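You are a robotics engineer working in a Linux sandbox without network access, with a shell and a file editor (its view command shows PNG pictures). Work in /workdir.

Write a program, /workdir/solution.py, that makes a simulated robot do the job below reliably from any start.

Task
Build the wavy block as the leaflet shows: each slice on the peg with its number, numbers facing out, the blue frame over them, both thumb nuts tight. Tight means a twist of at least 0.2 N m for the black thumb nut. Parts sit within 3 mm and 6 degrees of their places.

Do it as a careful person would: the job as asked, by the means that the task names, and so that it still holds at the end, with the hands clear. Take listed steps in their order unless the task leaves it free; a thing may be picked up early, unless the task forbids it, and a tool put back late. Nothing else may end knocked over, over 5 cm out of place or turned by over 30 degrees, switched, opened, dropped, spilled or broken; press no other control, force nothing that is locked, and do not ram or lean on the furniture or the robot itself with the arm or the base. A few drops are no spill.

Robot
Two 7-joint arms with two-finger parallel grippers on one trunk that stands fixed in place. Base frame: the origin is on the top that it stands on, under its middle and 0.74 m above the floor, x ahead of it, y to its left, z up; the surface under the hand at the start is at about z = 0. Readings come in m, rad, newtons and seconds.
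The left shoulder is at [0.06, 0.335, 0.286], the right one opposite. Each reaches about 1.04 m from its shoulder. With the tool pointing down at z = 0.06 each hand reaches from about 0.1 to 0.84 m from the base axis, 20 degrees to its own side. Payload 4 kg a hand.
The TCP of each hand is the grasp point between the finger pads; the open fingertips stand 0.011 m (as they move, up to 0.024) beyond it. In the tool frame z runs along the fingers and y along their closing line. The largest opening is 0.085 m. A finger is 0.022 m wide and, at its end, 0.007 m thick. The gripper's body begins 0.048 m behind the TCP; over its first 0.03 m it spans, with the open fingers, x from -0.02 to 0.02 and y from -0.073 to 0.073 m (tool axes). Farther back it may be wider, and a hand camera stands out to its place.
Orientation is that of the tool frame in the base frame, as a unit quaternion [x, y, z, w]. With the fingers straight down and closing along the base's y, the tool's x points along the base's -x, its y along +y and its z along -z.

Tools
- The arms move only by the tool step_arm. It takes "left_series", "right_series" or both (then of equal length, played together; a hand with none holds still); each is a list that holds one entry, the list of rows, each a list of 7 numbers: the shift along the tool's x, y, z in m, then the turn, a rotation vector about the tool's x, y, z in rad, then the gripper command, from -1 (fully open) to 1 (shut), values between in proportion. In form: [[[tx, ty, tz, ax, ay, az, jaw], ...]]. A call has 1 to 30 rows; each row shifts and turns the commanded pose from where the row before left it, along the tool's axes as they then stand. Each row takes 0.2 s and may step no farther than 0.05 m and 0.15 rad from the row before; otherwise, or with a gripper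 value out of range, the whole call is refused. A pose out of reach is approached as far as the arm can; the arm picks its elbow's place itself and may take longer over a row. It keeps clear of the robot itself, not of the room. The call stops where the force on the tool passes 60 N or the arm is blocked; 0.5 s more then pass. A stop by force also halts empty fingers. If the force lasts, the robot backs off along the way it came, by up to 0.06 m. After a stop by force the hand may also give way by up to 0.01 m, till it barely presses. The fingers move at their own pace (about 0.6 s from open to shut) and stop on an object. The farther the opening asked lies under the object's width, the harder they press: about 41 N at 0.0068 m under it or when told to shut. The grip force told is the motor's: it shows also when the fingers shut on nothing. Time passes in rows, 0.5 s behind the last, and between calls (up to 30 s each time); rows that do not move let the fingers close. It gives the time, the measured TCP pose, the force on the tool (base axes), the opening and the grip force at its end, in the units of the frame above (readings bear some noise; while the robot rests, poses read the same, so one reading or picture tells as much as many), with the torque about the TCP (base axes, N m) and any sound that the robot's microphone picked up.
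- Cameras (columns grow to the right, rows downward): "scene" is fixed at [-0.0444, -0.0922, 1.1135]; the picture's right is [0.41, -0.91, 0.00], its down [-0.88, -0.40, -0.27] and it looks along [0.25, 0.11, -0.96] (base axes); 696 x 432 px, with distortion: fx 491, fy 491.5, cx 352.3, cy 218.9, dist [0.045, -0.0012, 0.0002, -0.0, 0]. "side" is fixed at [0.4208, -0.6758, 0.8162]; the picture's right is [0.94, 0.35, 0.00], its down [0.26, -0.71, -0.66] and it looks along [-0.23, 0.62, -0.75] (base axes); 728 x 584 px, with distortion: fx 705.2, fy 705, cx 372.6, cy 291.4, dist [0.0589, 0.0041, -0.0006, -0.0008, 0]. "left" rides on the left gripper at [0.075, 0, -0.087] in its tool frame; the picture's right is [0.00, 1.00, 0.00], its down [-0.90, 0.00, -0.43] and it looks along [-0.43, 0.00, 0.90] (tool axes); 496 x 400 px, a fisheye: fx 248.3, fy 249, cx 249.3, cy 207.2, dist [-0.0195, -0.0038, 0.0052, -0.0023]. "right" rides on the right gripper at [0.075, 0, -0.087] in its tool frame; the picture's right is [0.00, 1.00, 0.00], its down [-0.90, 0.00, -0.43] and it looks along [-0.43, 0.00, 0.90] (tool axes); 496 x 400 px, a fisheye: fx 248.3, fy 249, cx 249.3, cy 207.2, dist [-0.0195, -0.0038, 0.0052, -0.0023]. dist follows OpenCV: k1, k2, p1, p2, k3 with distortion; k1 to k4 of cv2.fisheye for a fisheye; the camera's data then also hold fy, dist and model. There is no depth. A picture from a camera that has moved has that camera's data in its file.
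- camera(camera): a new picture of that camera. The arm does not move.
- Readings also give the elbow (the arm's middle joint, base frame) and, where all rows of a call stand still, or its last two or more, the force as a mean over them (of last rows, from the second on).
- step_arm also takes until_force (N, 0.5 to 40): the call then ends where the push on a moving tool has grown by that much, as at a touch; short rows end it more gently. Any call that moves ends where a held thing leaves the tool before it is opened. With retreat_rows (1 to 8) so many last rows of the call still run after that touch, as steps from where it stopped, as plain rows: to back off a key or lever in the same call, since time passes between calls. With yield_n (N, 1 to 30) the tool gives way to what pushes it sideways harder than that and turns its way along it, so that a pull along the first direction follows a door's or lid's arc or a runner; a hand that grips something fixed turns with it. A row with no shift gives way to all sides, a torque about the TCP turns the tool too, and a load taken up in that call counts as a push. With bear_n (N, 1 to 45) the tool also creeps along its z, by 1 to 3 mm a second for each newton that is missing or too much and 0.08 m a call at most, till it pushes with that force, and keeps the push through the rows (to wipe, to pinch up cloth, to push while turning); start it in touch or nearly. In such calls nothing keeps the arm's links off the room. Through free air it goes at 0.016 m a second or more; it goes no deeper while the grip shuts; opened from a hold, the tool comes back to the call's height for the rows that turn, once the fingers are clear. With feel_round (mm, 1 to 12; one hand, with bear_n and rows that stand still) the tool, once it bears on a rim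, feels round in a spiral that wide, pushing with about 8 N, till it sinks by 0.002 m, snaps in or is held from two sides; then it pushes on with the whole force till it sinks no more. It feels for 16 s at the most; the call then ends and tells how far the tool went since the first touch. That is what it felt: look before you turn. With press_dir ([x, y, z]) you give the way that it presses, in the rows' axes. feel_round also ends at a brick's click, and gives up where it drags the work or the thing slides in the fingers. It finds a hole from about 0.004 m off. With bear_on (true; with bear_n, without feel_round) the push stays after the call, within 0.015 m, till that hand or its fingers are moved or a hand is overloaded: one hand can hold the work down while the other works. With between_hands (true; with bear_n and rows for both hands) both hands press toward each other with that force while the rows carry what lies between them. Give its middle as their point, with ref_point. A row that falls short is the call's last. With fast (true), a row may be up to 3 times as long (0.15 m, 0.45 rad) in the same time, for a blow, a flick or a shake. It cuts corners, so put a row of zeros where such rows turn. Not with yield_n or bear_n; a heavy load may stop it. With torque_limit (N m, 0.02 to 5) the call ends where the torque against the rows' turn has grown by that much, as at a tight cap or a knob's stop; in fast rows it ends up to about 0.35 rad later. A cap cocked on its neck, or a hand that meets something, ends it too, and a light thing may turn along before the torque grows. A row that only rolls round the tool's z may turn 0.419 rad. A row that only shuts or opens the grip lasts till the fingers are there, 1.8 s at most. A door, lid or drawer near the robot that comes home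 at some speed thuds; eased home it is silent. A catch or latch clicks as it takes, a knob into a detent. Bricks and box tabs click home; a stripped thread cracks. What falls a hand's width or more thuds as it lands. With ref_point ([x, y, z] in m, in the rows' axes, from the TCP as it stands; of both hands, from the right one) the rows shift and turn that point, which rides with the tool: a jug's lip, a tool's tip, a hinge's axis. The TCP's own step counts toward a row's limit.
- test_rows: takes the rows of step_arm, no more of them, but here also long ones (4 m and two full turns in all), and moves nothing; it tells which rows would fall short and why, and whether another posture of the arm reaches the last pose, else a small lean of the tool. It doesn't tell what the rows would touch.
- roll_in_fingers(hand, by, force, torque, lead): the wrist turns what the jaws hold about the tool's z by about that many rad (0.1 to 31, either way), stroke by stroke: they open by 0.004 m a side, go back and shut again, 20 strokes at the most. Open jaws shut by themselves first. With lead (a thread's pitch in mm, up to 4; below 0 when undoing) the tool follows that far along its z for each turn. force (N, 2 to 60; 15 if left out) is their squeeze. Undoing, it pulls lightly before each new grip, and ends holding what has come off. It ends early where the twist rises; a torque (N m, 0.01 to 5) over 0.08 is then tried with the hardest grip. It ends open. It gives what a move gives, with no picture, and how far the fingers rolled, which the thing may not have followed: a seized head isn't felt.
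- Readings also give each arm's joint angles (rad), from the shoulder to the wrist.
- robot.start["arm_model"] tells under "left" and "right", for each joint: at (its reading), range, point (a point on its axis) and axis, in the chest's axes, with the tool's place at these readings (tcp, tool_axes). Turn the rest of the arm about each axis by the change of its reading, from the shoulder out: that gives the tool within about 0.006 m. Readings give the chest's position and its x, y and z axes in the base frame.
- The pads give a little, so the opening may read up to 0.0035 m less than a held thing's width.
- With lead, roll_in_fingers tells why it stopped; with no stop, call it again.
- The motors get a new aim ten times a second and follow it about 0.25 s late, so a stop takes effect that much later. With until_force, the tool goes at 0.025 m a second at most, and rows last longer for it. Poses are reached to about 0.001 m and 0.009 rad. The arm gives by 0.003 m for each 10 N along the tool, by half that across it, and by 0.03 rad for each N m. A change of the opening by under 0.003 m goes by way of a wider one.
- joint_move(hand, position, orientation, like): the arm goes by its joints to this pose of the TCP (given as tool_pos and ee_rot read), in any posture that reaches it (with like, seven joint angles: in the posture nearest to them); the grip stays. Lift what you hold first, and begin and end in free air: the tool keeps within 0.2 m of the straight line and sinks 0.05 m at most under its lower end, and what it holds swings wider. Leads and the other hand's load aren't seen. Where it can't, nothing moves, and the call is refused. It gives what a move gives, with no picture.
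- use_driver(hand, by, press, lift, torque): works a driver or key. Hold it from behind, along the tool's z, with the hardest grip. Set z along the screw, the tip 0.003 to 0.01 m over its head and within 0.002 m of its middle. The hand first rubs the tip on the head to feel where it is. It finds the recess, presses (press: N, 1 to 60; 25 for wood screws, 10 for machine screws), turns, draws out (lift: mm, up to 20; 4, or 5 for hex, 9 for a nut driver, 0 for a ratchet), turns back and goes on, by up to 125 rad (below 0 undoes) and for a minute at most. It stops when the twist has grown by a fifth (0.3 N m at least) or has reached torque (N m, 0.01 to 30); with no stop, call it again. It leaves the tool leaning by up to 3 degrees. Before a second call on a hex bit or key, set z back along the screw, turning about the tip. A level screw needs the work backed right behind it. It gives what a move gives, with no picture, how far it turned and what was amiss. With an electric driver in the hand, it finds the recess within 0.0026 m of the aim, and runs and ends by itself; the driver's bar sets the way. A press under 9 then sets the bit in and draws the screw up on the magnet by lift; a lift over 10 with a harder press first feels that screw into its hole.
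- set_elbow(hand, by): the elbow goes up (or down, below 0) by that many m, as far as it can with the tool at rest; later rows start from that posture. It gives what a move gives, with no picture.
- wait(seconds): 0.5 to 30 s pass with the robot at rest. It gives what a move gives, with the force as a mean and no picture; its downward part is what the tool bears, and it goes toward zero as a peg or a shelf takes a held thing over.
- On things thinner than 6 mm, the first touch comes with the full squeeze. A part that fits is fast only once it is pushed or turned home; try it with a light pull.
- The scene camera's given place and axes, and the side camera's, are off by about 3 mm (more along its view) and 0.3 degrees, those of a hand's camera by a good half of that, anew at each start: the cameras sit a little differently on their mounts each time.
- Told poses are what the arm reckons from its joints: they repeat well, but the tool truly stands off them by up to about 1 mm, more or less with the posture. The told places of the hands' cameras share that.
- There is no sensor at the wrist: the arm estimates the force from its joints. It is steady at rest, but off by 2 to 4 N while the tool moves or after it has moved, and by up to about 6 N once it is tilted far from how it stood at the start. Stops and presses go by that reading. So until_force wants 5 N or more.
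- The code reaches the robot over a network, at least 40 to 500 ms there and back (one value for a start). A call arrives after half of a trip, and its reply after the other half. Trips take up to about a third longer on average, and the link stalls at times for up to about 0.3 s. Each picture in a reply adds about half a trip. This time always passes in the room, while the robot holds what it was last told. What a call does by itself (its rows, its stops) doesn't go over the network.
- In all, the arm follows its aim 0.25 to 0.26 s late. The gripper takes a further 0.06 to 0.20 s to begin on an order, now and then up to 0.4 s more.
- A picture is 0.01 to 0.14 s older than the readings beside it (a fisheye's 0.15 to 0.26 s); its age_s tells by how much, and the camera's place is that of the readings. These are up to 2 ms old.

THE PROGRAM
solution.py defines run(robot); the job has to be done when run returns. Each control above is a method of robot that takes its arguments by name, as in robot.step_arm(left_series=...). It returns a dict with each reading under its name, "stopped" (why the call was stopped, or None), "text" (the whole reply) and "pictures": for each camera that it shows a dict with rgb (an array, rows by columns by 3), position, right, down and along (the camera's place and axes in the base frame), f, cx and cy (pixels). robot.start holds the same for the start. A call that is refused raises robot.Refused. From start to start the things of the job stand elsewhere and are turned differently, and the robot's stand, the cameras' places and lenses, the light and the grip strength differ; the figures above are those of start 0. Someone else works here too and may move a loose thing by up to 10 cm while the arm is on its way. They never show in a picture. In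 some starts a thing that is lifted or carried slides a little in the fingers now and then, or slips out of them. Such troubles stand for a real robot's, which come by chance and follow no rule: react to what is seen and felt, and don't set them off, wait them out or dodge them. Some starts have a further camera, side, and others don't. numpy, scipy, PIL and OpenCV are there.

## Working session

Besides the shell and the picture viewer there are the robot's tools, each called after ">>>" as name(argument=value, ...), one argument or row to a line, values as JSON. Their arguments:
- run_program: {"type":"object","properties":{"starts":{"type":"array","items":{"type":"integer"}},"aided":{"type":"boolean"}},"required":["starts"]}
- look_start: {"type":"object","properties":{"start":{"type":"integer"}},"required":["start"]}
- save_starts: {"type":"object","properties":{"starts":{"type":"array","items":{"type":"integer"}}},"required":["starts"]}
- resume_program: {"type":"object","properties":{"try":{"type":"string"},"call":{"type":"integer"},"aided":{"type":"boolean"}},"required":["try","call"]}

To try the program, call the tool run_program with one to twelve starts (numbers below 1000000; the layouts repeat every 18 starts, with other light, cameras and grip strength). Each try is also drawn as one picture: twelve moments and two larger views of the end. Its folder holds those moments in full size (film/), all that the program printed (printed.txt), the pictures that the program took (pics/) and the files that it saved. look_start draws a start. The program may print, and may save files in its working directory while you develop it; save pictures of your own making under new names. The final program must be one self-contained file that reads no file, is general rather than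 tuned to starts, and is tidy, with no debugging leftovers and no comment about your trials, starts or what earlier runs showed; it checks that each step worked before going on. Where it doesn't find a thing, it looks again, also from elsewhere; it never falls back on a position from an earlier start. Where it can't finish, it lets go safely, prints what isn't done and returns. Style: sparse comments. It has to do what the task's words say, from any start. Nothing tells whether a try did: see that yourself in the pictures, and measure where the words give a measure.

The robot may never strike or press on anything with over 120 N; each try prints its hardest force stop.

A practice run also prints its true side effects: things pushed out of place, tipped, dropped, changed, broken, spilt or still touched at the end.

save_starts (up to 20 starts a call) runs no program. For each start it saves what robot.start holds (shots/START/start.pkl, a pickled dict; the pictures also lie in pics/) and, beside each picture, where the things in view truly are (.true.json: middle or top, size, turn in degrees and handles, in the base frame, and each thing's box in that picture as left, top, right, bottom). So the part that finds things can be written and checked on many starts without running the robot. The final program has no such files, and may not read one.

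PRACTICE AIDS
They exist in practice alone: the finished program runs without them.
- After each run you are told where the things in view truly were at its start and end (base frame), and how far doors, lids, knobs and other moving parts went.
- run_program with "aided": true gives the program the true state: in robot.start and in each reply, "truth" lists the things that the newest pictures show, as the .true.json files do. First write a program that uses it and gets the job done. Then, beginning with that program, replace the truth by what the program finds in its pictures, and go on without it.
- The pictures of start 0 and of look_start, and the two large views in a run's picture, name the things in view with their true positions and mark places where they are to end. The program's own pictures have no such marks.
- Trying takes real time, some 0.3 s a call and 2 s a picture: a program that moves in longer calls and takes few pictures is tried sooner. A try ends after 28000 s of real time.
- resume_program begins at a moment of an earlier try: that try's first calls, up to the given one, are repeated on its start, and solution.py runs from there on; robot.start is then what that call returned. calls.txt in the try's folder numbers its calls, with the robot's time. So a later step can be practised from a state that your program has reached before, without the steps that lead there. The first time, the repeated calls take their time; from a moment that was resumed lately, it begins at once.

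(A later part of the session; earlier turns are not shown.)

```bash
cd /workdir; cat src/a_core.py src/b_arm.py src/c_shapes.py
```

```text
import collections
import functools
import itertools

import cv2
import numpy as np
from scipy import ndimage
from scipy.optimize import linear_sum_assignment
from scipy.spatial.transform import Rotation

HANDS = ("left", "right")
X, Y, Z = np.eye(3)
MM = 1e-3


def other_hand(hand):
    return HANDS[hand == "left"]


# ---------------------------------------------------------------- rigid motions

def turn(vector):
    return Rotation.from_rotvec(vector).as_matrix()


def pose(position=(0, 0, 0), axes=None):
    T = np.eye(4)
    T[:3, 3] = position
    if axes is not None:
        T[:3, :3] = axes
    return T


def twist(six):
    return pose(six[:3], turn(six[3:]))


def untwist(T):
    return np.r_[T[:3, 3], Rotation.from_matrix(T[:3, :3]).as_rotvec()]


def inv(T):
    return pose(-T[:3, :3].T @ T[:3, 3], T[:3, :3].T)


def apply(T, points):
    return np.asarray(points, float) @ T[:3, :3].T + T[:3, 3]


def flat(x, y, yaw, z=0.0):
    return pose((x, y, z), turn(Z * yaw))


def yaw_of(T):
    return float(np.arctan2(T[1, 0], T[0, 0]))


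def raised(T, height):
    return pose(Z * height) @ T


def gap(A, B):
    six = untwist(inv(A) @ B)
    return np.linalg.norm(six[:3]), np.linalg.norm(six[3:])


def wrap(angle):
    return (angle + np.pi) % (2 * np.pi) - np.pi


def unit(v):
    return v / (np.linalg.norm(v, axis=-1, keepdims=True) + 1e-12)


def tool_down(position, yaw):
    """The tool pointing down, with its x (the camera's side) toward yaw."""
    return pose(position, turn(Z * yaw) @ np.diag([1.0, -1.0, -1.0]))


HALF_TURN = flat(0, 0, np.pi)


# ---------------------------------------------------------------- cameras

class View:
    def __init__(self, picture):
        self.rgb = np.ascontiguousarray(picture["rgb"], np.uint8)
        self.height, self.width = self.rgb.shape[:2]
        axes = np.c_[picture["right"], picture["down"], picture["along"]]
        self.told = pose(picture["position"], Rotation.from_matrix(axes).as_matrix())
        self.T = self.told
        self.focal = np.array([picture["f"], picture.get("fy", picture["f"])], float)
        self.centre = np.array([picture["cx"], picture["cy"]], float)
        self.dist = np.r_[np.ravel(picture.get("dist", [])), np.zeros(5)][:5]
        self.fisheye = picture.get("model") == "fisheye"

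    @property
    def eye(self):
        return self.T[:3, 3]

    def bend(self, angle):
        k, a2 = self.dist, angle * angle
        return angle * (1 + a2 * (k[0] + a2 * (k[1] + a2 * (k[2] + a2 * k[3]))))

    def lens(self, c):
        if self.fisheye:
            r = np.hypot(c[..., 0], c[..., 1]) + 1e-12
            angle = np.minimum(np.arctan2(r, c[..., 2]), 1.45)
            xy = c[..., :2] * (self.bend(angle) / r)[..., None]
        else:
            k1, k2, p1, p2, k3 = self.dist
            x, y = np.moveaxis(np.clip(c[..., :2] / np.maximum(c[..., 2:], 1e-3), -2, 2), -1, 0)
            r2 = x * x + y * y
            scale = 1 + r2 * (k1 + r2 * (k2 + r2 * k3))
            xy = np.stack([x * scale + 2 * p1 * x * y + p2 * (r2 + 2 * x * x),
                           y * scale + p1 * (r2 + 2 * y * y) + 2 * p2 * x * y], -1)
        return xy * self.focal + self.centre

    def project(self, points):
        return self.lens((np.asarray(points, float) - self.eye) @ self.T[:3, :3])

    def rays(self, pixels):
        pixels = np.asarray(pixels, float)
        xy = (pixels - self.centre) / self.focal
        if self.fisheye:
            r = np.linalg.norm(xy, axis=-1, keepdims=True) + 1e-12
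            angle = r.copy()
            for _ in range(6):
                angle = np.minimum(angle + r - self.bend(angle), 1.45)
            c = np.concatenate([xy / r * np.sin(angle), np.cos(angle)], -1)
        else:
            c = np.concatenate([xy, np.ones_like(xy[..., :1])], -1)
            for _ in range(8):
                c[..., :2] += (pixels - self.lens(c)) / self.focal
        return unit(c) @ self.T[:3, :3].T

    def on_level(self, pixels, height):
        d = self.rays(pixels)
        return self.eye + d * ((height - self.eye[2]) / np.minimum(d[..., 2:], -1e-3))
# ---------------------------------------------------------------- arms

CAMERA_IN_TOOL = pose((0.075, 0, -0.0876), Rotation.from_matrix(
    np.c_[[0, 1, 0], [-0.903, 0, -0.4296], [-0.4296, 0, 0.903]]).as_matrix())
WIDEST = 0.085


def finger_reach(opening):
    """How far the fingertips stand beyond the TCP."""
    return np.sqrt(0.0571 ** 2 - (opening / 2 - 0.0049) ** 2) - 0.032


def hand_balls(opening):
    """The hand as rows of x, y, z, radius in the tool frame."""
    tip, half = finger_reach(opening), opening / 2
    balls = [(0, 0, -0.068, 0.021), (0, 0, -0.112, 0.044), (0, 0, -0.165, 0.042), (0, 0, -0.215, 0.04),
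             (0, 0, -0.262, 0.042), (0.081, 0, -0.099, 0.025), (0.055, 0, -0.16, 0.024)]
    for s in (-1, 1):
        for x in (-0.0075, 0, 0.0075):
            balls += [(x, s * (half + 0.0037), tip - 0.004, 0.004), (x, s * (half + 0.0045), tip - 0.011, 0.0045)]
        for x in (-0.005, 0.005):
            balls += [(x, s * (half + 0.007), tip - 0.021, 0.007), (x, s * (half + 0.009), tip - 0.032, 0.009)]
        balls += [(0, s * (half + 0.014), tip - 0.047, 0.016), (0, s * (0.6 * half + 0.029), -0.066, 0.02),
                  (0, s * 0.025, -0.069, 0.021), (0, s * 0.045, -0.092, 0.024), (0.052, s * 0.03, -0.16, 0.022),
                  (0, s * 0.015, -0.31, 0.047)]
    return np.array(balls)


def spin(axis, angles):
    K = np.cross(np.eye(3), axis)
    angles = np.asarray(angles)[..., None, None]
    return np.eye(3) + np.sin(angles) * K + (1 - np.cos(angles)) * (K @ K)


class Arm:
    def __init__(self, model, chest):
        points, axes = np.array(model["point"], float), unit(np.array(model["axis"], float))
        tool = pose(model["tcp"], np.array(model["tool_axes"]).T)
        for i, angle in enumerate(model["at"]):
            back = pose(points[i]) @ pose(axes=turn(-axes[i] * angle)) @ pose(-points[i])
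            points[i + 1:], axes[i + 1:] = apply(back, points[i + 1:]), axes[i + 1:] @ back[:3, :3].T
            tool = back @ tool
        self.points, self.axes = points + chest, np.round(axes)
        self.signs = self.axes.sum(1)
        self.tool = pose(tool[:3, 3] + chest, np.round(tool[:3, :3]))
        self.range = np.array(model["range"], float)
        self.shoulder = self.points[1]
        self.upper = self.points[3, 2] - self.points[1, 2]
        self.fore = self.points[5, 2] - self.points[3, 2]
        self.wrist = self.tool[2, 3] - self.points[5, 2]

    def forward(self, q):
        """Tool poses and the places of the joints for rows of joint angles."""
        q = np.atleast_2d(q)
        R, t = np.tile(np.eye(3), (len(q), 1, 1)), np.zeros((len(q), 3))
        joints = []
        for i, point in enumerate(self.points):
            joints.append(R @ point + t)
            R = R @ spin(self.axes[i], q[:, i])
            t = joints[-1] - R @ point
        T = np.tile(np.eye(4), (len(q), 1, 1))
        T[:, :3, :3], T[:, :3, 3] = R @ self.tool[:3, :3], R @ self.tool[:3, 3] + t
        return T, np.stack(joints, 1)

    def inverse(self, T, swivel=0.0, flip=False):
        """Elbow-up joint angles for rows of tool poses, and how far each is inside the arm's limits."""
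        T = np.reshape(T, (-1, 4, 4))
        wrist = T[:, :3, 3] - T[:, :3, 2] * self.wrist
        aim, q = wrist - self.shoulder, np.zeros((len(T), 7))
        q[:, 2] = swivel * self.signs[2]
        for _ in range(4):
            bend = ((aim ** 2).sum(1) - self.upper ** 2 - self.fore ** 2) / (2 * self.upper * self.fore)
            q[:, 3] = np.arccos(np.clip(bend, -1, 1))
            out = self.fore * np.sin(q[:, 3])
            vx, vy, vz = out * np.cos(q[:, 2]), out * np.sin(q[:, 2]), self.upper + self.fore * np.cos(q[:, 3])
            slope = np.arccos(np.clip(aim[:, 2] / np.hypot(vx, vz), -1, 1))
            q[:, 1] = slope - np.arctan2(vx, vz)
            q[:, 0] = wrap(np.arctan2(aim[:, 1], aim[:, 0]) - np.arctan2(vy, np.hypot(vx, vz) * np.sin(slope)))
            reached, joints = self.forward(q * self.signs)
            miss = wrist - joints[:, 5]
            aim = aim + miss
        W = self.tool[:3, :3] @ reached[:, :3, :3].transpose(0, 2, 1) @ T[:, :3, :3] @ self.tool[:3, :3].T
        side = np.where(flip, -1.0, 1.0)
        q[:, 5] = side * np.arccos(np.clip(W[:, 2, 2], -1, 1))
        q[:, 4] = np.arctan2(side * W[:, 1, 2], side * W[:, 0, 2])
        q[:, 6] = np.arctan2(side * W[:, 2, 1], -side * W[:, 2, 0])
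        q = q * self.signs
        return q, np.where(np.linalg.norm(miss, axis=1) < 0.001, self.slack(q), -1.0)

    def slack(self, q):
        room = np.minimum(q - self.range[:, 0], self.range[:, 1] - q)
        return np.minimum(room.min(-1), q[..., 3] - 0.3)

    def balls(self, q, opening, load=None):
        """Centres and radii of balls that cover the forearm, the hand and its load; the upper arm's come first."""
        T, joints = self.forward(q)
        part = np.linspace(0, 1, 8)[:, None]
        upper = joints[:, 1:2] * (1 - part) + joints[:, 3:4] * part
        fore = joints[:, 3:4] * (1 - part[1:]) + joints[:, 5:6] * part[1:]
        hand = hand_balls(opening) if load is None else np.r_[hand_balls(opening), load]
        centres = hand[:, :3] @ T[:, :3, :3].transpose(0, 2, 1) + T[:, None, :3, 3]
        return np.concatenate([upper, fore, centres], 1), np.r_[np.full(8, 0.058), np.full(7, 0.05), hand[:, 3]]


UPPER_BALLS, ARM_BALLS = 8, 15


# ---------------------------------------------------------------- distances

def box_distance(points, T, boxes):
    local = (points - T[:3, 3]) @ T[:3, :3]
    out = np.abs(local[..., None, :] - boxes.mean(1)) - (boxes[:, 1] - boxes[:, 0]) / 2
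    return (np.linalg.norm(np.maximum(out, 0), axis=-1) + np.minimum(out.max(-1), 0)).min(-1)


def rod_distance(points, a, b, radius):
    way = np.subtract(b, a)
    part = np.clip((points - a) @ way / (way @ way), 0, 1)
    return np.linalg.norm(points - a - part[..., None] * way, axis=-1) - radius


def ball_distance(points, centres, radii):
    squares = (points ** 2).sum(-1)[..., None] - 2 * points @ np.swapaxes(centres, -1, -2)
    return (np.sqrt(np.maximum(squares + (centres ** 2).sum(-1)[..., None, :], 0)) - radii).min(-1)


MAST_FOOT = np.array([[(-0.115, -0.03, 0.06), (0.078, 0.03, 0.108)]])
ROBOT_RODS = [((0, 0, -0.01), (0, 0, 0.03), 0.05), ((0, 0, 0.1), (-0.15, 0, 1.0), 0.022),
              ((0.06, 0.33, 0), (0.06, 0.33, 0.286), 0.05), ((0.06, -0.33, 0), (0.06, -0.33, 0.286), 0.05)]


def stand_distance(points):
    return np.min([box_distance(points, np.eye(4), MAST_FOOT)] + [rod_distance(points, *rod) for rod in ROBOT_RODS], axis=0)
# ---------------------------------------------------------------- the parts, in mm in their own frames

PITCH, STUD, STUD_TOP, PEG_TOP, FOOT, PLATE_TOP = 18.6, 114.1, 30.0, 8.4, 8.0, 11.5
FRAME_HEIGHT, NUT_HEIGHT, NUT_RADIUS, NUT_BOSS, NUT_HOLE = 13.6, 15.0, 12.8, 5.0, 3.3
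# Height of each slice's top at its left edge, middle and right edge: on the numbered end, then on the far end.
SLICE_TOPS = {1: ((50.2, 45.5, 41.7), (47.0, 43.1, 40.9)), 2: ((41.5, 40.4, 41.9), (41.0, 41.7, 44.8)),
              3: ((42.2, 46.6, 52.0), (45.0, 50.3, 57.0)), 4: ((52.5, 58.0, 62.0), (57.8, 64.2, 68.3)),
              5: ((62.2, 63.6, 62.5), (68.4, 69.7, 68.1)), 6: ((62.3, 59.2, 55.1), (67.9, 63.6, 58.1)),
              7: ((54.8, 51.2, 49.4), (57.6, 52.6, 48.9)), 8: ((49.3, 50.0, 53.3), (48.6, 47.6, 49.7))}


class Shape:
    """Points along a part's edges, with the faces that meet there, and the boxes that make up its bulk."""

    def __init__(self, colour, margin, anchor):
        """The search for it steps by the margin and starts from the anchor, a point that shows its colour."""
        self.colour, self.margin, self.anchor = colour, margin * MM, np.array(anchor) * MM
        self.rows, self.boxes = [], []

    def curve(self, points, face_a, face_b, weight=1.0, polarity=0, outer=True):
        points = np.asarray(points, float)
        count = len(points) - 1
        faces = [np.broadcast_to(unit(np.asarray(f, float)), (count, 3)) for f in (face_a, face_b)]
        self.rows.append(np.c_[(points[1:] + points[:-1]) / 2 * MM, unit(np.diff(points, axis=0)), *faces,
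                               np.tile([weight, polarity, outer], (count, 1))])

    def line(self, a, b, face_a, face_b, count, **how):
        self.curve(np.linspace(a, b, count + 3)[1:-1], face_a, face_b, **how)

    def ring(self, centre, radius, face, outward=1, count=20, **how):
        angle = np.linspace(0, 2 * np.pi, count + 1)
        spokes = np.c_[np.cos(angle), np.sin(angle), 0 * angle]
        side = unit(spokes[1:] + spokes[:-1])
        self.curve(centre + radius / np.cos(np.pi / count) * spokes, face if face is not None else side,
                   outward * side, **how)

    def outline(self, low, high, z, face, counts, outward=1, sides=range(4), **how):
        corners = [(low[0], low[1], z), (high[0], low[1], z), (high[0], high[1], z), (low[0], high[1], z)]
        for i in sides:
            side = outward * (-Y, X, Y, -X)[i]
            self.line(corners[i], corners[(i + 1) % 4], side if face is None else face, side, counts[i % 2], **how)

    def solid(self, low, high):
        self.boxes.append((np.array(low) * MM, np.array(high) * MM))

    def done(self, hull=None):
        rows = np.concatenate(self.rows)
        self.points, self.along, self.face_a, self.face_b = (rows[:, i:i + 3] for i in (0, 3, 6, 9))
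        self.weight, self.polarity, outer = rows[:, 12], rows[:, 13], np.flatnonzero(rows[:, 14])
        self.outer = outer[np.unique(np.linspace(0, len(outer) - 1, 56).astype(int))]
        self.boxes = np.array(self.boxes)
        self.hull = self.boxes if hull is None else np.array(hull) * MM
        self.low, self.high = self.hull[:, 0].min(0), self.hull[:, 1].max(0)
        self.middle, self.radius = (self.low + self.high) / 2, np.linalg.norm(self.high - self.low) / 2
        balls = []
        for low, high in self.hull:
            cell = (high - low) / np.ceil((high - low) / 0.0185)
            centres = itertools.product(*(np.arange(a + c / 2, b, c) for a, b, c in zip(low, high, cell)))
            balls += [(*centre, 0.42 * np.linalg.norm(cell)) for centre in centres]
        self.balls = np.array(balls)
        return self


def plate_shape():
    """Origin in the middle of the top, x toward peg 8, the labels on the side of -y."""
    s = Shape("dark", 11, (0, -20, 0))
    s.outline((-155.1, -60.1), (155.1, 60.1), 0, Z, (40, 16), weight=0.5)
    s.outline((-155.1, -60.1), (155.1, 60.1), -10.6, None, (30, 12), weight=0.25)
    s.solid((-155, -60, -PLATE_TOP), (155, 60, 0))
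    for x in (np.arange(8) - 3.5) * PITCH:
        for sides, weight in (((0, 2), 1.0), ((1, 3), 0.5)):
            s.outline((x - 7.45, -56.55), (x + 7.45, -41.5), 0.8, Z, (4, 3), sides=sides, weight=weight,
                      polarity=1, outer=False)
        s.outline((x - 3.5, 1.4), (x + 3.5, 14.6), PEG_TOP, Z, (2, 4), weight=0.4, outer=False)
        s.solid((x - 3.5, 1.4, 0), (x + 3.5, 14.6, PEG_TOP))
    for x in (-STUD, STUD):
        s.ring((x, 0, 7.75), 8.9, Z, outer=False)
        s.solid((x - 3, -3, 0), (x + 3, 3, STUD_TOP))
        s.solid((x - 6.3, -6.3, 0), (x + 6.3, 6.3, 7.7))
    return s.done()


def frame_shape():
    s = Shape("blue", 4, (0, 32, 7))
    for z, face, weight in ((FRAME_HEIGHT, Z, 1.0), (0.3, -Z, 0.5)):
        s.outline((-85.1, -37.8), (85.1, 37.8), z, face, (30, 0), sides=(0, 2), weight=weight)
        s.outline((-75.6, -27.2), (75.6, 27.2), z, face, (26, 10), outward=-1, weight=weight)
        for k in (-1, 1):
            s.line((k * 130, -16, z), (k * 130, 16, z), face, k * X, 8, weight=weight)
            s.ring((k * STUD, 0, z), 3.6, face, outward=-1, count=12, weight=float(z > 1), outer=False)
            for j in (-1, 1):
                s.line((k * 85.1, j * 16, z), (k * 85.1, j * 37.8, z), face, k * X, 5, weight=weight)
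                s.line((k * 85.1, j * 16, z), (k * 130, j * 16, z), face, j * Y, 8, weight=weight)
    for k in (-1, 1):
        for a, b in (((-85.1, k * 27.2), (85.1, k * 37.8)), ((k * 75.6, -37.8), (k * 85.1, 37.8)),
                     ((k * 84, -16), (k * 130, 16))):
            s.solid((*np.minimum(a, b), 0.3), (*np.maximum(a, b), FRAME_HEIGHT))
    return s.done()


def nut_shape():
    s = Shape("dull", 3, (0, 0, 10))
    s.ring((0, 0, NUT_HEIGHT), NUT_RADIUS - 0.2, Z, count=36)
    s.ring((0, 0, NUT_HEIGHT), NUT_HOLE, Z, outward=-1, count=12, outer=False)
    s.ring((0, 0, NUT_BOSS), NUT_RADIUS - 0.2, -Z, count=36, weight=0.5)
    for a, b in ((11.4, 4.7), (8.7, 8.7), (4.7, 11.4)):
        s.solid((-a, -b, NUT_BOSS), (a, b, NUT_HEIGHT))
    return s.done([((-12.5, -12.5, 0), (12.5, 12.5, NUT_HEIGHT))])


def slice_shape(number):
    """Origin in the middle of the bottom, x toward the next slice, the number on the side of -y."""
    s = Shape("pale", 4, (0, 0, 25))
    x = np.linspace(-9, 9, 8)
    curves = [np.polyfit([-9, 0, 9], heights, 2) for heights in SLICE_TOPS[number]]
    tops = {-1: np.polyval(curves[0], x), 1: np.polyval(curves[1], x)}
    rise = (tops[1] - tops[-1]) / 52
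    for j in (-1, 1):
        slope = np.diff(tops[j]) / np.diff(x)
        s.curve(np.c_[x, np.full(8, j * 26), tops[j]], np.c_[-slope, -rise[1:], np.ones(7)], j * Y)
        for k, end in ((-1, 0), (1, -1)):
            s.line((k * 9, j * 26, FOOT), (k * 9, j * 26, tops[j][end]), k * X, j * Y, 12)
            s.line((k * 9, j * 34.1, 0), (k * 9, j * 34.1, FOOT), k * X, j * Y, 2)
            for z, face in ((FOOT - 0.3, Z), (0, -Z)):
                s.line((k * 9, j * 26, z), (k * 9, j * 34.1, z), face, k * X, 2)
        for z, face in ((FOOT - 0.3, Z), (0, -Z)):
            s.line((-9, j * 34.1, z), (9, j * 34.1, z), face, j * Y, 5)
    for k, end in ((-1, 0), (1, -1)):
        slope = np.diff(tops[-1] + tops[1])[end] / np.diff(x)[end] / 2
        s.line((k * 9, -26, tops[-1][end]), (k * 9, 26, tops[1][end]), (-slope, -rise[end], 1), k * X, 14)
        s.line((k * 9, -26, 0), (k * 9, 26, 0), -Z, k * X, 16)
    feet = (-9, -34.1, 0), (9, 34.1, FOOT - 0.3)
    s.solid(*feet)
    for a, b in ((0, 2), (2, 5), (5, 7)):
        s.solid((x[a], -26, 0), (x[b], 26, min(tops[-1][a:b + 1].min(), tops[1][a:b + 1].min())))

    def top(x, y):
        return np.c_[x, y, np.polyval(curves[0], x) * (26 - y) / 52 + np.polyval(curves[1], x) * (26 + y) / 52] * MM

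    x = np.linspace(-6.5, 6.5, 9)
    s.red_line = top(x, 15.1 * np.sin(2 * np.pi * (x + (number - 4.5) * PITCH) / 56.1 + 0.6))
    s.roof = top(*np.array(list(itertools.product((-5, 0, 5), np.linspace(-22, 22, 9)))).T)
    return s.done([feet, ((-9, -26, 0), (9, 26, np.max(SLICE_TOPS[number])))])


def leaflet_shape():
    """Origin in the middle of the board's lower edge, y up along its face."""
    s = Shape("pale", 12, (0, 20, 0))
    s.outline((-210, 0), (210, 297), 0, Z, (24, 20), sides=(0, 1, 3))
    s.solid((-210, 0, -4), (210, 297, 0))
    return s.done()


PLATE, FRAME, NUT, LEAFLET = plate_shape(), frame_shape(), nut_shape(), leaflet_shape()
SLICES = {number: slice_shape(number) for number in SLICE_TOPS}
LEAFLET_LEAN = pose((0, 0, 0.002), turn(X * 1.09))
```

```bash
cd /workdir; cat src/d_fit.py src/e_find.py
```

```text
# ---------------------------------------------------------------- fitting a part's edges to pictures

GAMMA = 2.2


def behind_boxes(eye, points, boxes, grow, beyond=False):
    """Whether the sight line from the eye to each point, or on beyond it, passes through one of the boxes."""
    way = (points - eye)[:, None, None]
    hits = (np.stack([boxes[:, 0] - grow, boxes[:, 1] + grow], 1) - eye) / np.where(np.abs(way) < 1e-9, 1e-9, way)
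    enter, leave = hits.min(2).max(-1), hits.max(2).min(-1)
    return ((enter < leave) & (leave > 0) & ((enter < 1) | beyond)).any(1)


def behind_balls(eye, points, balls):
    way = points - eye
    length = np.linalg.norm(way, axis=1, keepdims=True)
    to_ball = balls[:, :3] - eye
    ahead = (way / length) @ to_ball.T
    along = np.clip(ahead, 0, length)
    return ((to_ball ** 2).sum(1) - 2 * along * ahead + along ** 2 < balls[:, 3] ** 2).any(1)


def ramp(value, low, high):
    return np.clip((value - low) / (high - low), 0, 1)


def colour_maps(rgb):
    """How much each pixel looks like each kind of thing, judged against the green table."""
    red, green, blue = np.moveaxis(np.log(cv2.GaussianBlur(rgb.astype(np.float32), (0, 0), 0.7) + 8), 2, 0)
    tones = np.stack([green - (red + blue) / 2, blue - red, (red + green + blue) / 3])
    table = (tones[0] > 0.12) & (tones[2] > 3.7)
    usual = np.median(tones[:, table], axis=1) if table.sum() > 2000 else np.array([0.19, 0.05, 4.6])
    greenness, blueness, light = tones - usual.astype(np.float32)[:, None, None]
    maps = {"blue": ramp(blueness, 0.2, 0.35), "red": red - green}
    greenness += 0.5 * np.minimum(blueness, 0) + 0.12 * np.clip(light, 0, 0.25)
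    maps["table"] = ramp(greenness, -0.095, -0.055) * (1 - maps["blue"]) * (blueness > -0.3)
    other = (1 - maps["table"]) * (1 - maps["blue"])
    maps["pale"], maps["dark"] = other * ramp(light, -0.95, -0.7), other * ramp(-light, 0.1, 0.35)
    maps["dull"] = other * ramp(-light, -0.1, 0.1)
    return maps


def box_rim(boxes):
    """Points along the twelve edges of each box."""
    steps = np.array([p for p in itertools.product(np.linspace(0, 1, 5), repeat=3) if np.isin(p, (0, 1)).sum() > 1])
    return boxes[:, :1] + steps * (boxes[:, 1:] - boxes[:, :1])


class Picture(View):
    def __init__(self, picture, balls, hand=None):
        super().__init__(picture)
        self.hand, self.tool = hand, self.told @ inv(CAMERA_IN_TOOL)
        self.balls = balls[np.linalg.norm(balls[:, :3] - self.eye, axis=1) > balls[:, 3] + 0.002]
        self.light = cv2.GaussianBlur((self.rgb.astype(np.float32) / 255) ** GAMMA, (0, 0), 0.6)
        self.colours = colour_maps(self.rgb)

    def pixel_size(self, point):
        return np.linalg.norm(point - self.eye) / self.focal[0]

    def cover(self, area, rims):
        for rim in rims:
            if (unit(rim - self.eye) @ self.T[:3, 2]).max() > 0.5:
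                cv2.fillConvexPoly(area, cv2.convexHull(np.round(self.project(rim)).astype(np.int32)), 0)
        return area

    def past_robot(self):
        area = np.zeros((self.height, self.width), np.uint8)
        area[3:-3, 3:-3] = 1
        if self.fisheye:
            area &= cv2.circle(0 * area, tuple(self.centre.astype(int).tolist()), int(self.focal[0] * 0.97), 1, -1)
        way = self.balls[:, :3] - self.eye
        far, radius = np.linalg.norm(way, axis=1), self.balls[:, 3]
        across = unit(np.cross(way, (0.1, 0.7, 0.7)))
        angle = np.linspace(0, 2 * np.pi, 12, endpoint=False)[:, None, None]
        spokes = np.cos(angle) * across + np.sin(angle) * np.cross(unit(way), across)
        rims = self.balls[:, :3] + spokes * (radius * far / np.sqrt(far ** 2 - radius ** 2))[:, None]
        return self.cover(area, rims.swapaxes(0, 1))

    def open_area(self, others=()):
        """1 where neither the robot nor one of the other things stands in the picture."""
        area = self.past_robot.copy()
        for shape, T in others:
            grow = 0.001 + self.pixel_size(T[:3, 3]) * (1.5 if self.hand else 3)
            self.cover(area, apply(T, box_rim(shape.hull + [[-grow], [grow]])))
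        return area

    def sample(self, image, points):
        uv = np.clip(np.round(self.project(points)), 0, [self.width - 1, self.height - 1]).astype(int)
        return image[uv[..., 1], uv[..., 0]]

    def shows(self, points, others=()):
        uv = self.project(points)
        ahead = unit(points - self.eye) @ self.T[:3, 2]
        seen = (uv > 4).all(1) & (uv < [self.width - 5, self.height - 5]).all(1) & (ahead > 0.56)
        seen &= ~behind_balls(self.eye, points, self.balls)
        for shape, T in others:
            back = inv(T)
            seen &= ~behind_boxes(apply(back, self.eye), apply(back, points), shape.hull, 0.001)
        return seen

    def edges(self, shape, T, reach, others=()):
        """Looks across each visible edge point of the shape for the nearest strong step in the picture."""
        eye = apply(inv(T), self.eye)
        sight = unit(eye - shape.points)
        a, b = (sight * shape.face_a).sum(1), (sight * shape.face_b).sum(1)
        seen = (np.maximum(a, b) > 0.08) & ~behind_boxes(eye, shape.points, shape.boxes, -0.0004)
        seen &= self.shows(apply(T, shape.points), others)
        index = np.flatnonzero(seen & (shape.weight > 0))
        points = shape.points[index]
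        if not len(index):
            return Edges(self, index, points, *np.zeros((2, 0, 2)), *np.zeros((3, 0)))
        uv = self.project(apply(T, points))
        along = unit(self.project(apply(T, points + 1e-4 * shape.along[index])) - uv)
        normal = np.c_[along[:, 1], -along[:, 0]]
        steps = np.arange(-reach - 1.5, reach + 1.6, 0.5)
        profile = 0
        for side in (-1.0, 0.0, 1.0):
            at = (uv[:, None] + steps[:, None] * normal[:, None] + side * along[:, None]).astype(np.float32)
            profile = profile + cv2.remap(self.light, at[..., 0], at[..., 1], cv2.INTER_CUBIC,
                                          borderMode=cv2.BORDER_REPLICATE) / 3
        slope, steps = (profile[:, 3:] - profile[:, :-3]) / 1.5, (steps[3:] + steps[:-3]) / 2
        level = (profile[:, 3:] + profile[:, :-3]) / 2 + 0.1 ** GAMMA
        grey = slope.mean(2)
        tint = slope - level * (grey / level.mean(2))[..., None]
        strength = np.sqrt(grey ** 2 + 4 * (tint ** 2).sum(2))
        strength[grey * shape.polarity[index, None] < 0] = 0
        gain = 180 / GAMMA * np.maximum(level.mean(2), 1e-3) ** (0.5 / GAMMA - 1)
        middle = strength[:, 1:-1]
        peaks = (middle >= strength[:, :-2]) & (middle > strength[:, 2:])
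        liking = peaks * np.sqrt(np.minimum(middle * gain[:, 1:-1], 40)) * np.exp(-0.5 * (steps[1:-1] / (0.7 * reach)) ** 2)
        best, row = liking.argmax(1), np.arange(len(index))
        before, at, after = (strength[row, best + i] for i in range(3))
        offset = steps[best + 1] + 0.25 * (before - after) / np.minimum(before - 2 * at + after, -1e-9)
        found = np.clip((at * gain[row, best + 1] - 2.0) / 6, 0, 1) * (liking[row, best] > 0)
        offset = np.where(found > 0, offset, 0)
        return Edges(self, index, points, normal, uv + offset[:, None] * normal, found, shape.weight[index], offset)


class Edges:
    def __init__(self, picture, index, points, normal, pixels, found, weight, offset):
        self.picture, self.index, self.points, self.normal, self.pixels = picture, index, points, normal, pixels
        self.found, self.weight, self.offset = found, weight, offset

    def miss(self, T):
        return ((self.picture.project(apply(T, self.points)) - self.pixels) * self.normal).sum(1)


def descend(residuals, weights, tolerance, start, spread, rounds=2):
    """Robust Gauss-Newton steps; each unknown is drawn toward zero with the given spread."""
    x = start
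    for _ in range(rounds):
        r = residuals(x)
        J = np.array([(residuals(x + step) - r) / 1e-5 for step in 1e-5 * np.eye(len(x))])
        w = weights / (1 + (r / tolerance) ** 2) ** 2
        x = x - np.linalg.solve((J * w) @ J.T + np.diag(spread ** -2.0), (J * w) @ r + x / spread ** 2)
    return x


def support(edges, T):
    """The share of the visible edge points that lie on an edge of the picture, and how many there are."""
    weight = sum(e.weight.sum() for e in edges)
    hits = sum((e.weight * e.found * np.exp(-(e.miss(T) / 0.9) ** 2)).sum() for e in edges)
    return hits / (weight + 3), weight


ON_TABLE = np.array([0.02, 0.02, 0.0006, 0.006, 0.006, 0.3])
ANYHOW = np.array([0.01, 0.01, 0.01, 0.2, 0.2, 0.2])


def fit(shape, T, pictures, spread, reaches=(5, 3, 2, 1.5), others=(), axes=None):
    """The pose near T at which the shape's edges lie best on the pictures, with its support."""
    anchor = pose(apply(T, shape.middle), axes)
    local, x = inv(anchor) @ T, np.zeros(6)
    for reach in reaches:
        edges = [p.edges(shape, T, reach, others) for p in pictures]

        def residuals(y):
            moved = anchor @ twist(y) @ local
            return np.concatenate([e.miss(moved) for e in edges])

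        x = descend(residuals, np.concatenate([e.found * e.weight for e in edges]), 0.4 * reach, x, spread)
        T = anchor @ twist(x) @ local
    return T, *support(edges, T)


def fit_mount(T, pictures, others):
    """The plate's pose and the hand camera's true seat on its mount, from pictures taken at several turns."""
    x, start = np.zeros(12), T
    spread = np.array([0.01, 0.01, 0.0002, 0.001, 0.001, 0.05, 0.002, 0.002, 0.002, 0.002, 0.002, 0.002])

    def place(y):
        for p in pictures:
            p.T = p.told @ twist(y[6:])
        return start @ twist(y[:6])

    for reach in (7, 5, 3, 2, 1.5, 1.5):
        edges = [p.edges(PLATE, place(x), reach, others) for p in pictures]

        def residuals(y):
            moved = place(y)
            return np.concatenate([e.miss(moved) for e in edges])

        x = descend(residuals, np.concatenate([e.found * e.weight for e in edges]), 0.4 * reach, x, spread)
    return place(x), twist(x[6:]), support(edges, place(x))[0]
# ---------------------------------------------------------------- finding a part in a picture

class Search:
    """Compares the outline that a shape would have with the area of its colour in one picture."""

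    def __init__(self, picture, colour, others):
        self.picture, self.others = picture, others
        self.area = picture.open_area(others)
        self.layers = np.dstack([picture.colours[colour] * self.area, self.area])
        self.random = np.random.default_rng(0)

    def scores(self, shape, T, margin, alike=True):
        """For rows of poses: how well the colour fills the outline and ends there, and the share of it in view."""
        points, a, b = (rows[shape.outer] for rows in (shape.points, shape.face_a, shape.face_b))
        step = margin * (a + b) * np.resize([0.5, 1.3, 0.9], len(points))[:, None]
        R, place = T[:, :3, :3], T[:, None, :3, 3]
        eyes = (self.picture.eye - place) @ R
        if alike:
            eyes = eyes.mean(0, keepdims=True)
        rim = (((eyes - points) * a).sum(-1) > 0) != (((eyes - points) * b).sum(-1) > 0)
        if alike:
            rim &= ~behind_boxes(eyes[0, 0], points + 0.2 * step, shape.boxes, 0.0, beyond=True)
        inner, outer = (self.picture.sample(self.layers, (points + k * step) @ R.swapaxes(1, 2) + place) for k in (-1, 1))
        both = rim * inner[..., 1] * outer[..., 1]
        filled = inner[..., 0].sum(1) / (0.8 * inner[..., 1].sum(1) + 0.2 * len(points))
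        ends = (both * (inner[..., 0] - outer[..., 0])).sum(1) / (0.7 * both.sum(1) + 0.3 * rim.sum(1) + 1e-6)
        return (filled + ends) / 2, inner[..., 1].mean(1)

    def seeds(self, level, spacing, radius, bounds):
        rows, columns = np.nonzero(self.layers[::2, ::2, 0] > 0.5)
        points = self.picture.on_level(2 * np.c_[columns, rows], level)[:, :2]
        points = np.unique(np.round(points[((points > bounds[0]) & (points < bounds[1])).all(1)] / spacing), axis=0)
        points = np.c_[points * spacing, np.full(len(points), level)]
        around = self.picture.sample(self.layers, points[:, None] + radius * spin(Z, np.arange(12) * np.pi / 6) @ X)
        return points[(around[..., 1] - around[..., 0]).sum(1) > 2.5]

    def guesses(self, shape, rest, yaws, bounds):
        """Rough poses, with their scores, of the shape resting in the given way."""
        anchor = apply(rest, shape.anchor)
        seeds = self.seeds(anchor[2], 1.5 * shape.margin, shape.radius + 0.01, bounds)
        turns = np.array([flat(0, 0, yaw) @ pose(-anchor) @ rest for yaw in yaws])
        T = np.tile(turns, (len(seeds), 1, 1))
        T[:, :3, 3] += np.repeat(seeds, len(turns), axis=0)
        parts = [self.scores(shape, T[i:i + 2000], shape.margin, False)[0] for i in range(0, len(T), 2000)]
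        return T, np.concatenate([*parts, []])

    def score(self, shape, T):
        margin = np.clip(1.5 * self.picture.pixel_size(T[:3, 3]), 0.0015, shape.margin)
        return [value[0] for value in self.scores(shape, T[None], margin)]

    def bare(self, shape, T):
        """The share of bare table where the shape would stand."""
        points = apply(T, shape.balls[:, :3])
        seen = self.picture.sample(self.area, points)
        return (self.picture.sample(self.picture.colours["table"], points) * seen).sum() / (seen.sum() + 1)

    def stands_free(self, shape, T):
        """The share of bare table in a band round the shape's outline."""
        outside = self.picture.cover(np.ones_like(self.area), apply(T, box_rim(shape.hull)))
        away = cv2.distanceTransform(outside, cv2.DIST_L2, 3)
        band = (away > 1.5) & (away < 2.5 + 0.008 / self.picture.pixel_size(T[:3, 3]))
        seen = band & (self.area > 0)
        return self.picture.colours["table"][seen].sum() / (0.8 * seen.sum() + 0.2 * band.sum() + 1e-6)

    def polish(self, shape, T):
        finest = np.clip(1.5 * self.picture.pixel_size(T[:3, 3]), 0.0015, shape.margin)
        middle, centre = apply(T, shape.middle), np.zeros(3)
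        spread = 1.3 * shape.margin * np.array([1, 1, 0 if shape is NUT else 1.3 / shape.radius])

        def moved(moves):
            tries = np.tile(np.eye(4), (len(moves), 1, 1))
            tries[:, :3, :3] = spin(Z, moves[:, 2])
            tries[:, :3, 3] = middle + moves * (1, 1, 0) - tries[:, :3, :3] @ middle
            return tries @ T

        for width in np.linspace(shape.margin, finest, 6):
            moves = centre + spread * self.random.normal(size=(100, 3))
            best = moves[np.argsort(self.scores(shape, moved(moves), width)[0])[-10:]]
            centre, spread = best.mean(0), 0.35 * spread + 0.8 * best.std(0)
        return moved(centre[None])[0]


def patch(picture, image, T, half, step):
    """The picture as it lies on the square of the given size round the origin of T's xy plane."""
    line = np.arange(-half, half + step / 2, step)
    uv = picture.project(apply(T, line[:, None, None] * X + line[:, None] * Y)).astype(np.float32)
    return line, cv2.remap(image, uv[..., 0], uv[..., 1], cv2.INTER_LINEAR, borderMode=cv2.BORDER_REPLICATE)


def find_hole(picture, T, reach):
    """Where the nut's hole lies in the plane of its top, as a shift from T, and how clearly it shows."""
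    shade = np.log(picture.rgb.astype(np.float32).mean(2) + 5)
    line, image = patch(picture, shade, T @ pose(Z * NUT_HEIGHT * MM), max(reach) + 0.006, 0.0002)
    radius = 0.2 * np.hypot(*np.mgrid[-30:31, -30:31])
    hole, top = radius < NUT_HOLE - 0.2, (radius > NUT_HOLE + 0.4) & (radius < 6)
    contrast = cv2.filter2D(image, -1, (top / top.sum() - hole / hole.sum()).astype(np.float32))
    contrast[(np.abs(line)[:, None] > reach[0]) | (np.abs(line) > reach[1])] = -1
    i, j = np.unravel_index(contrast.argmax(), contrast.shape)
    return np.array([line[i], line[j], 0]), contrast[i, j]


def red_line_match(picture, shape, T):
    uv = picture.project(apply(T, np.r_[shape.red_line, shape.roof])).astype(np.float32)
    red = cv2.remap(picture.colours["red"], uv[None, :, 0], uv[None, :, 1], cv2.INTER_LINEAR)[0]
    return ramp(red[:len(shape.red_line)].mean() - np.median(red[len(shape.red_line):]), 0, 0.3)
```

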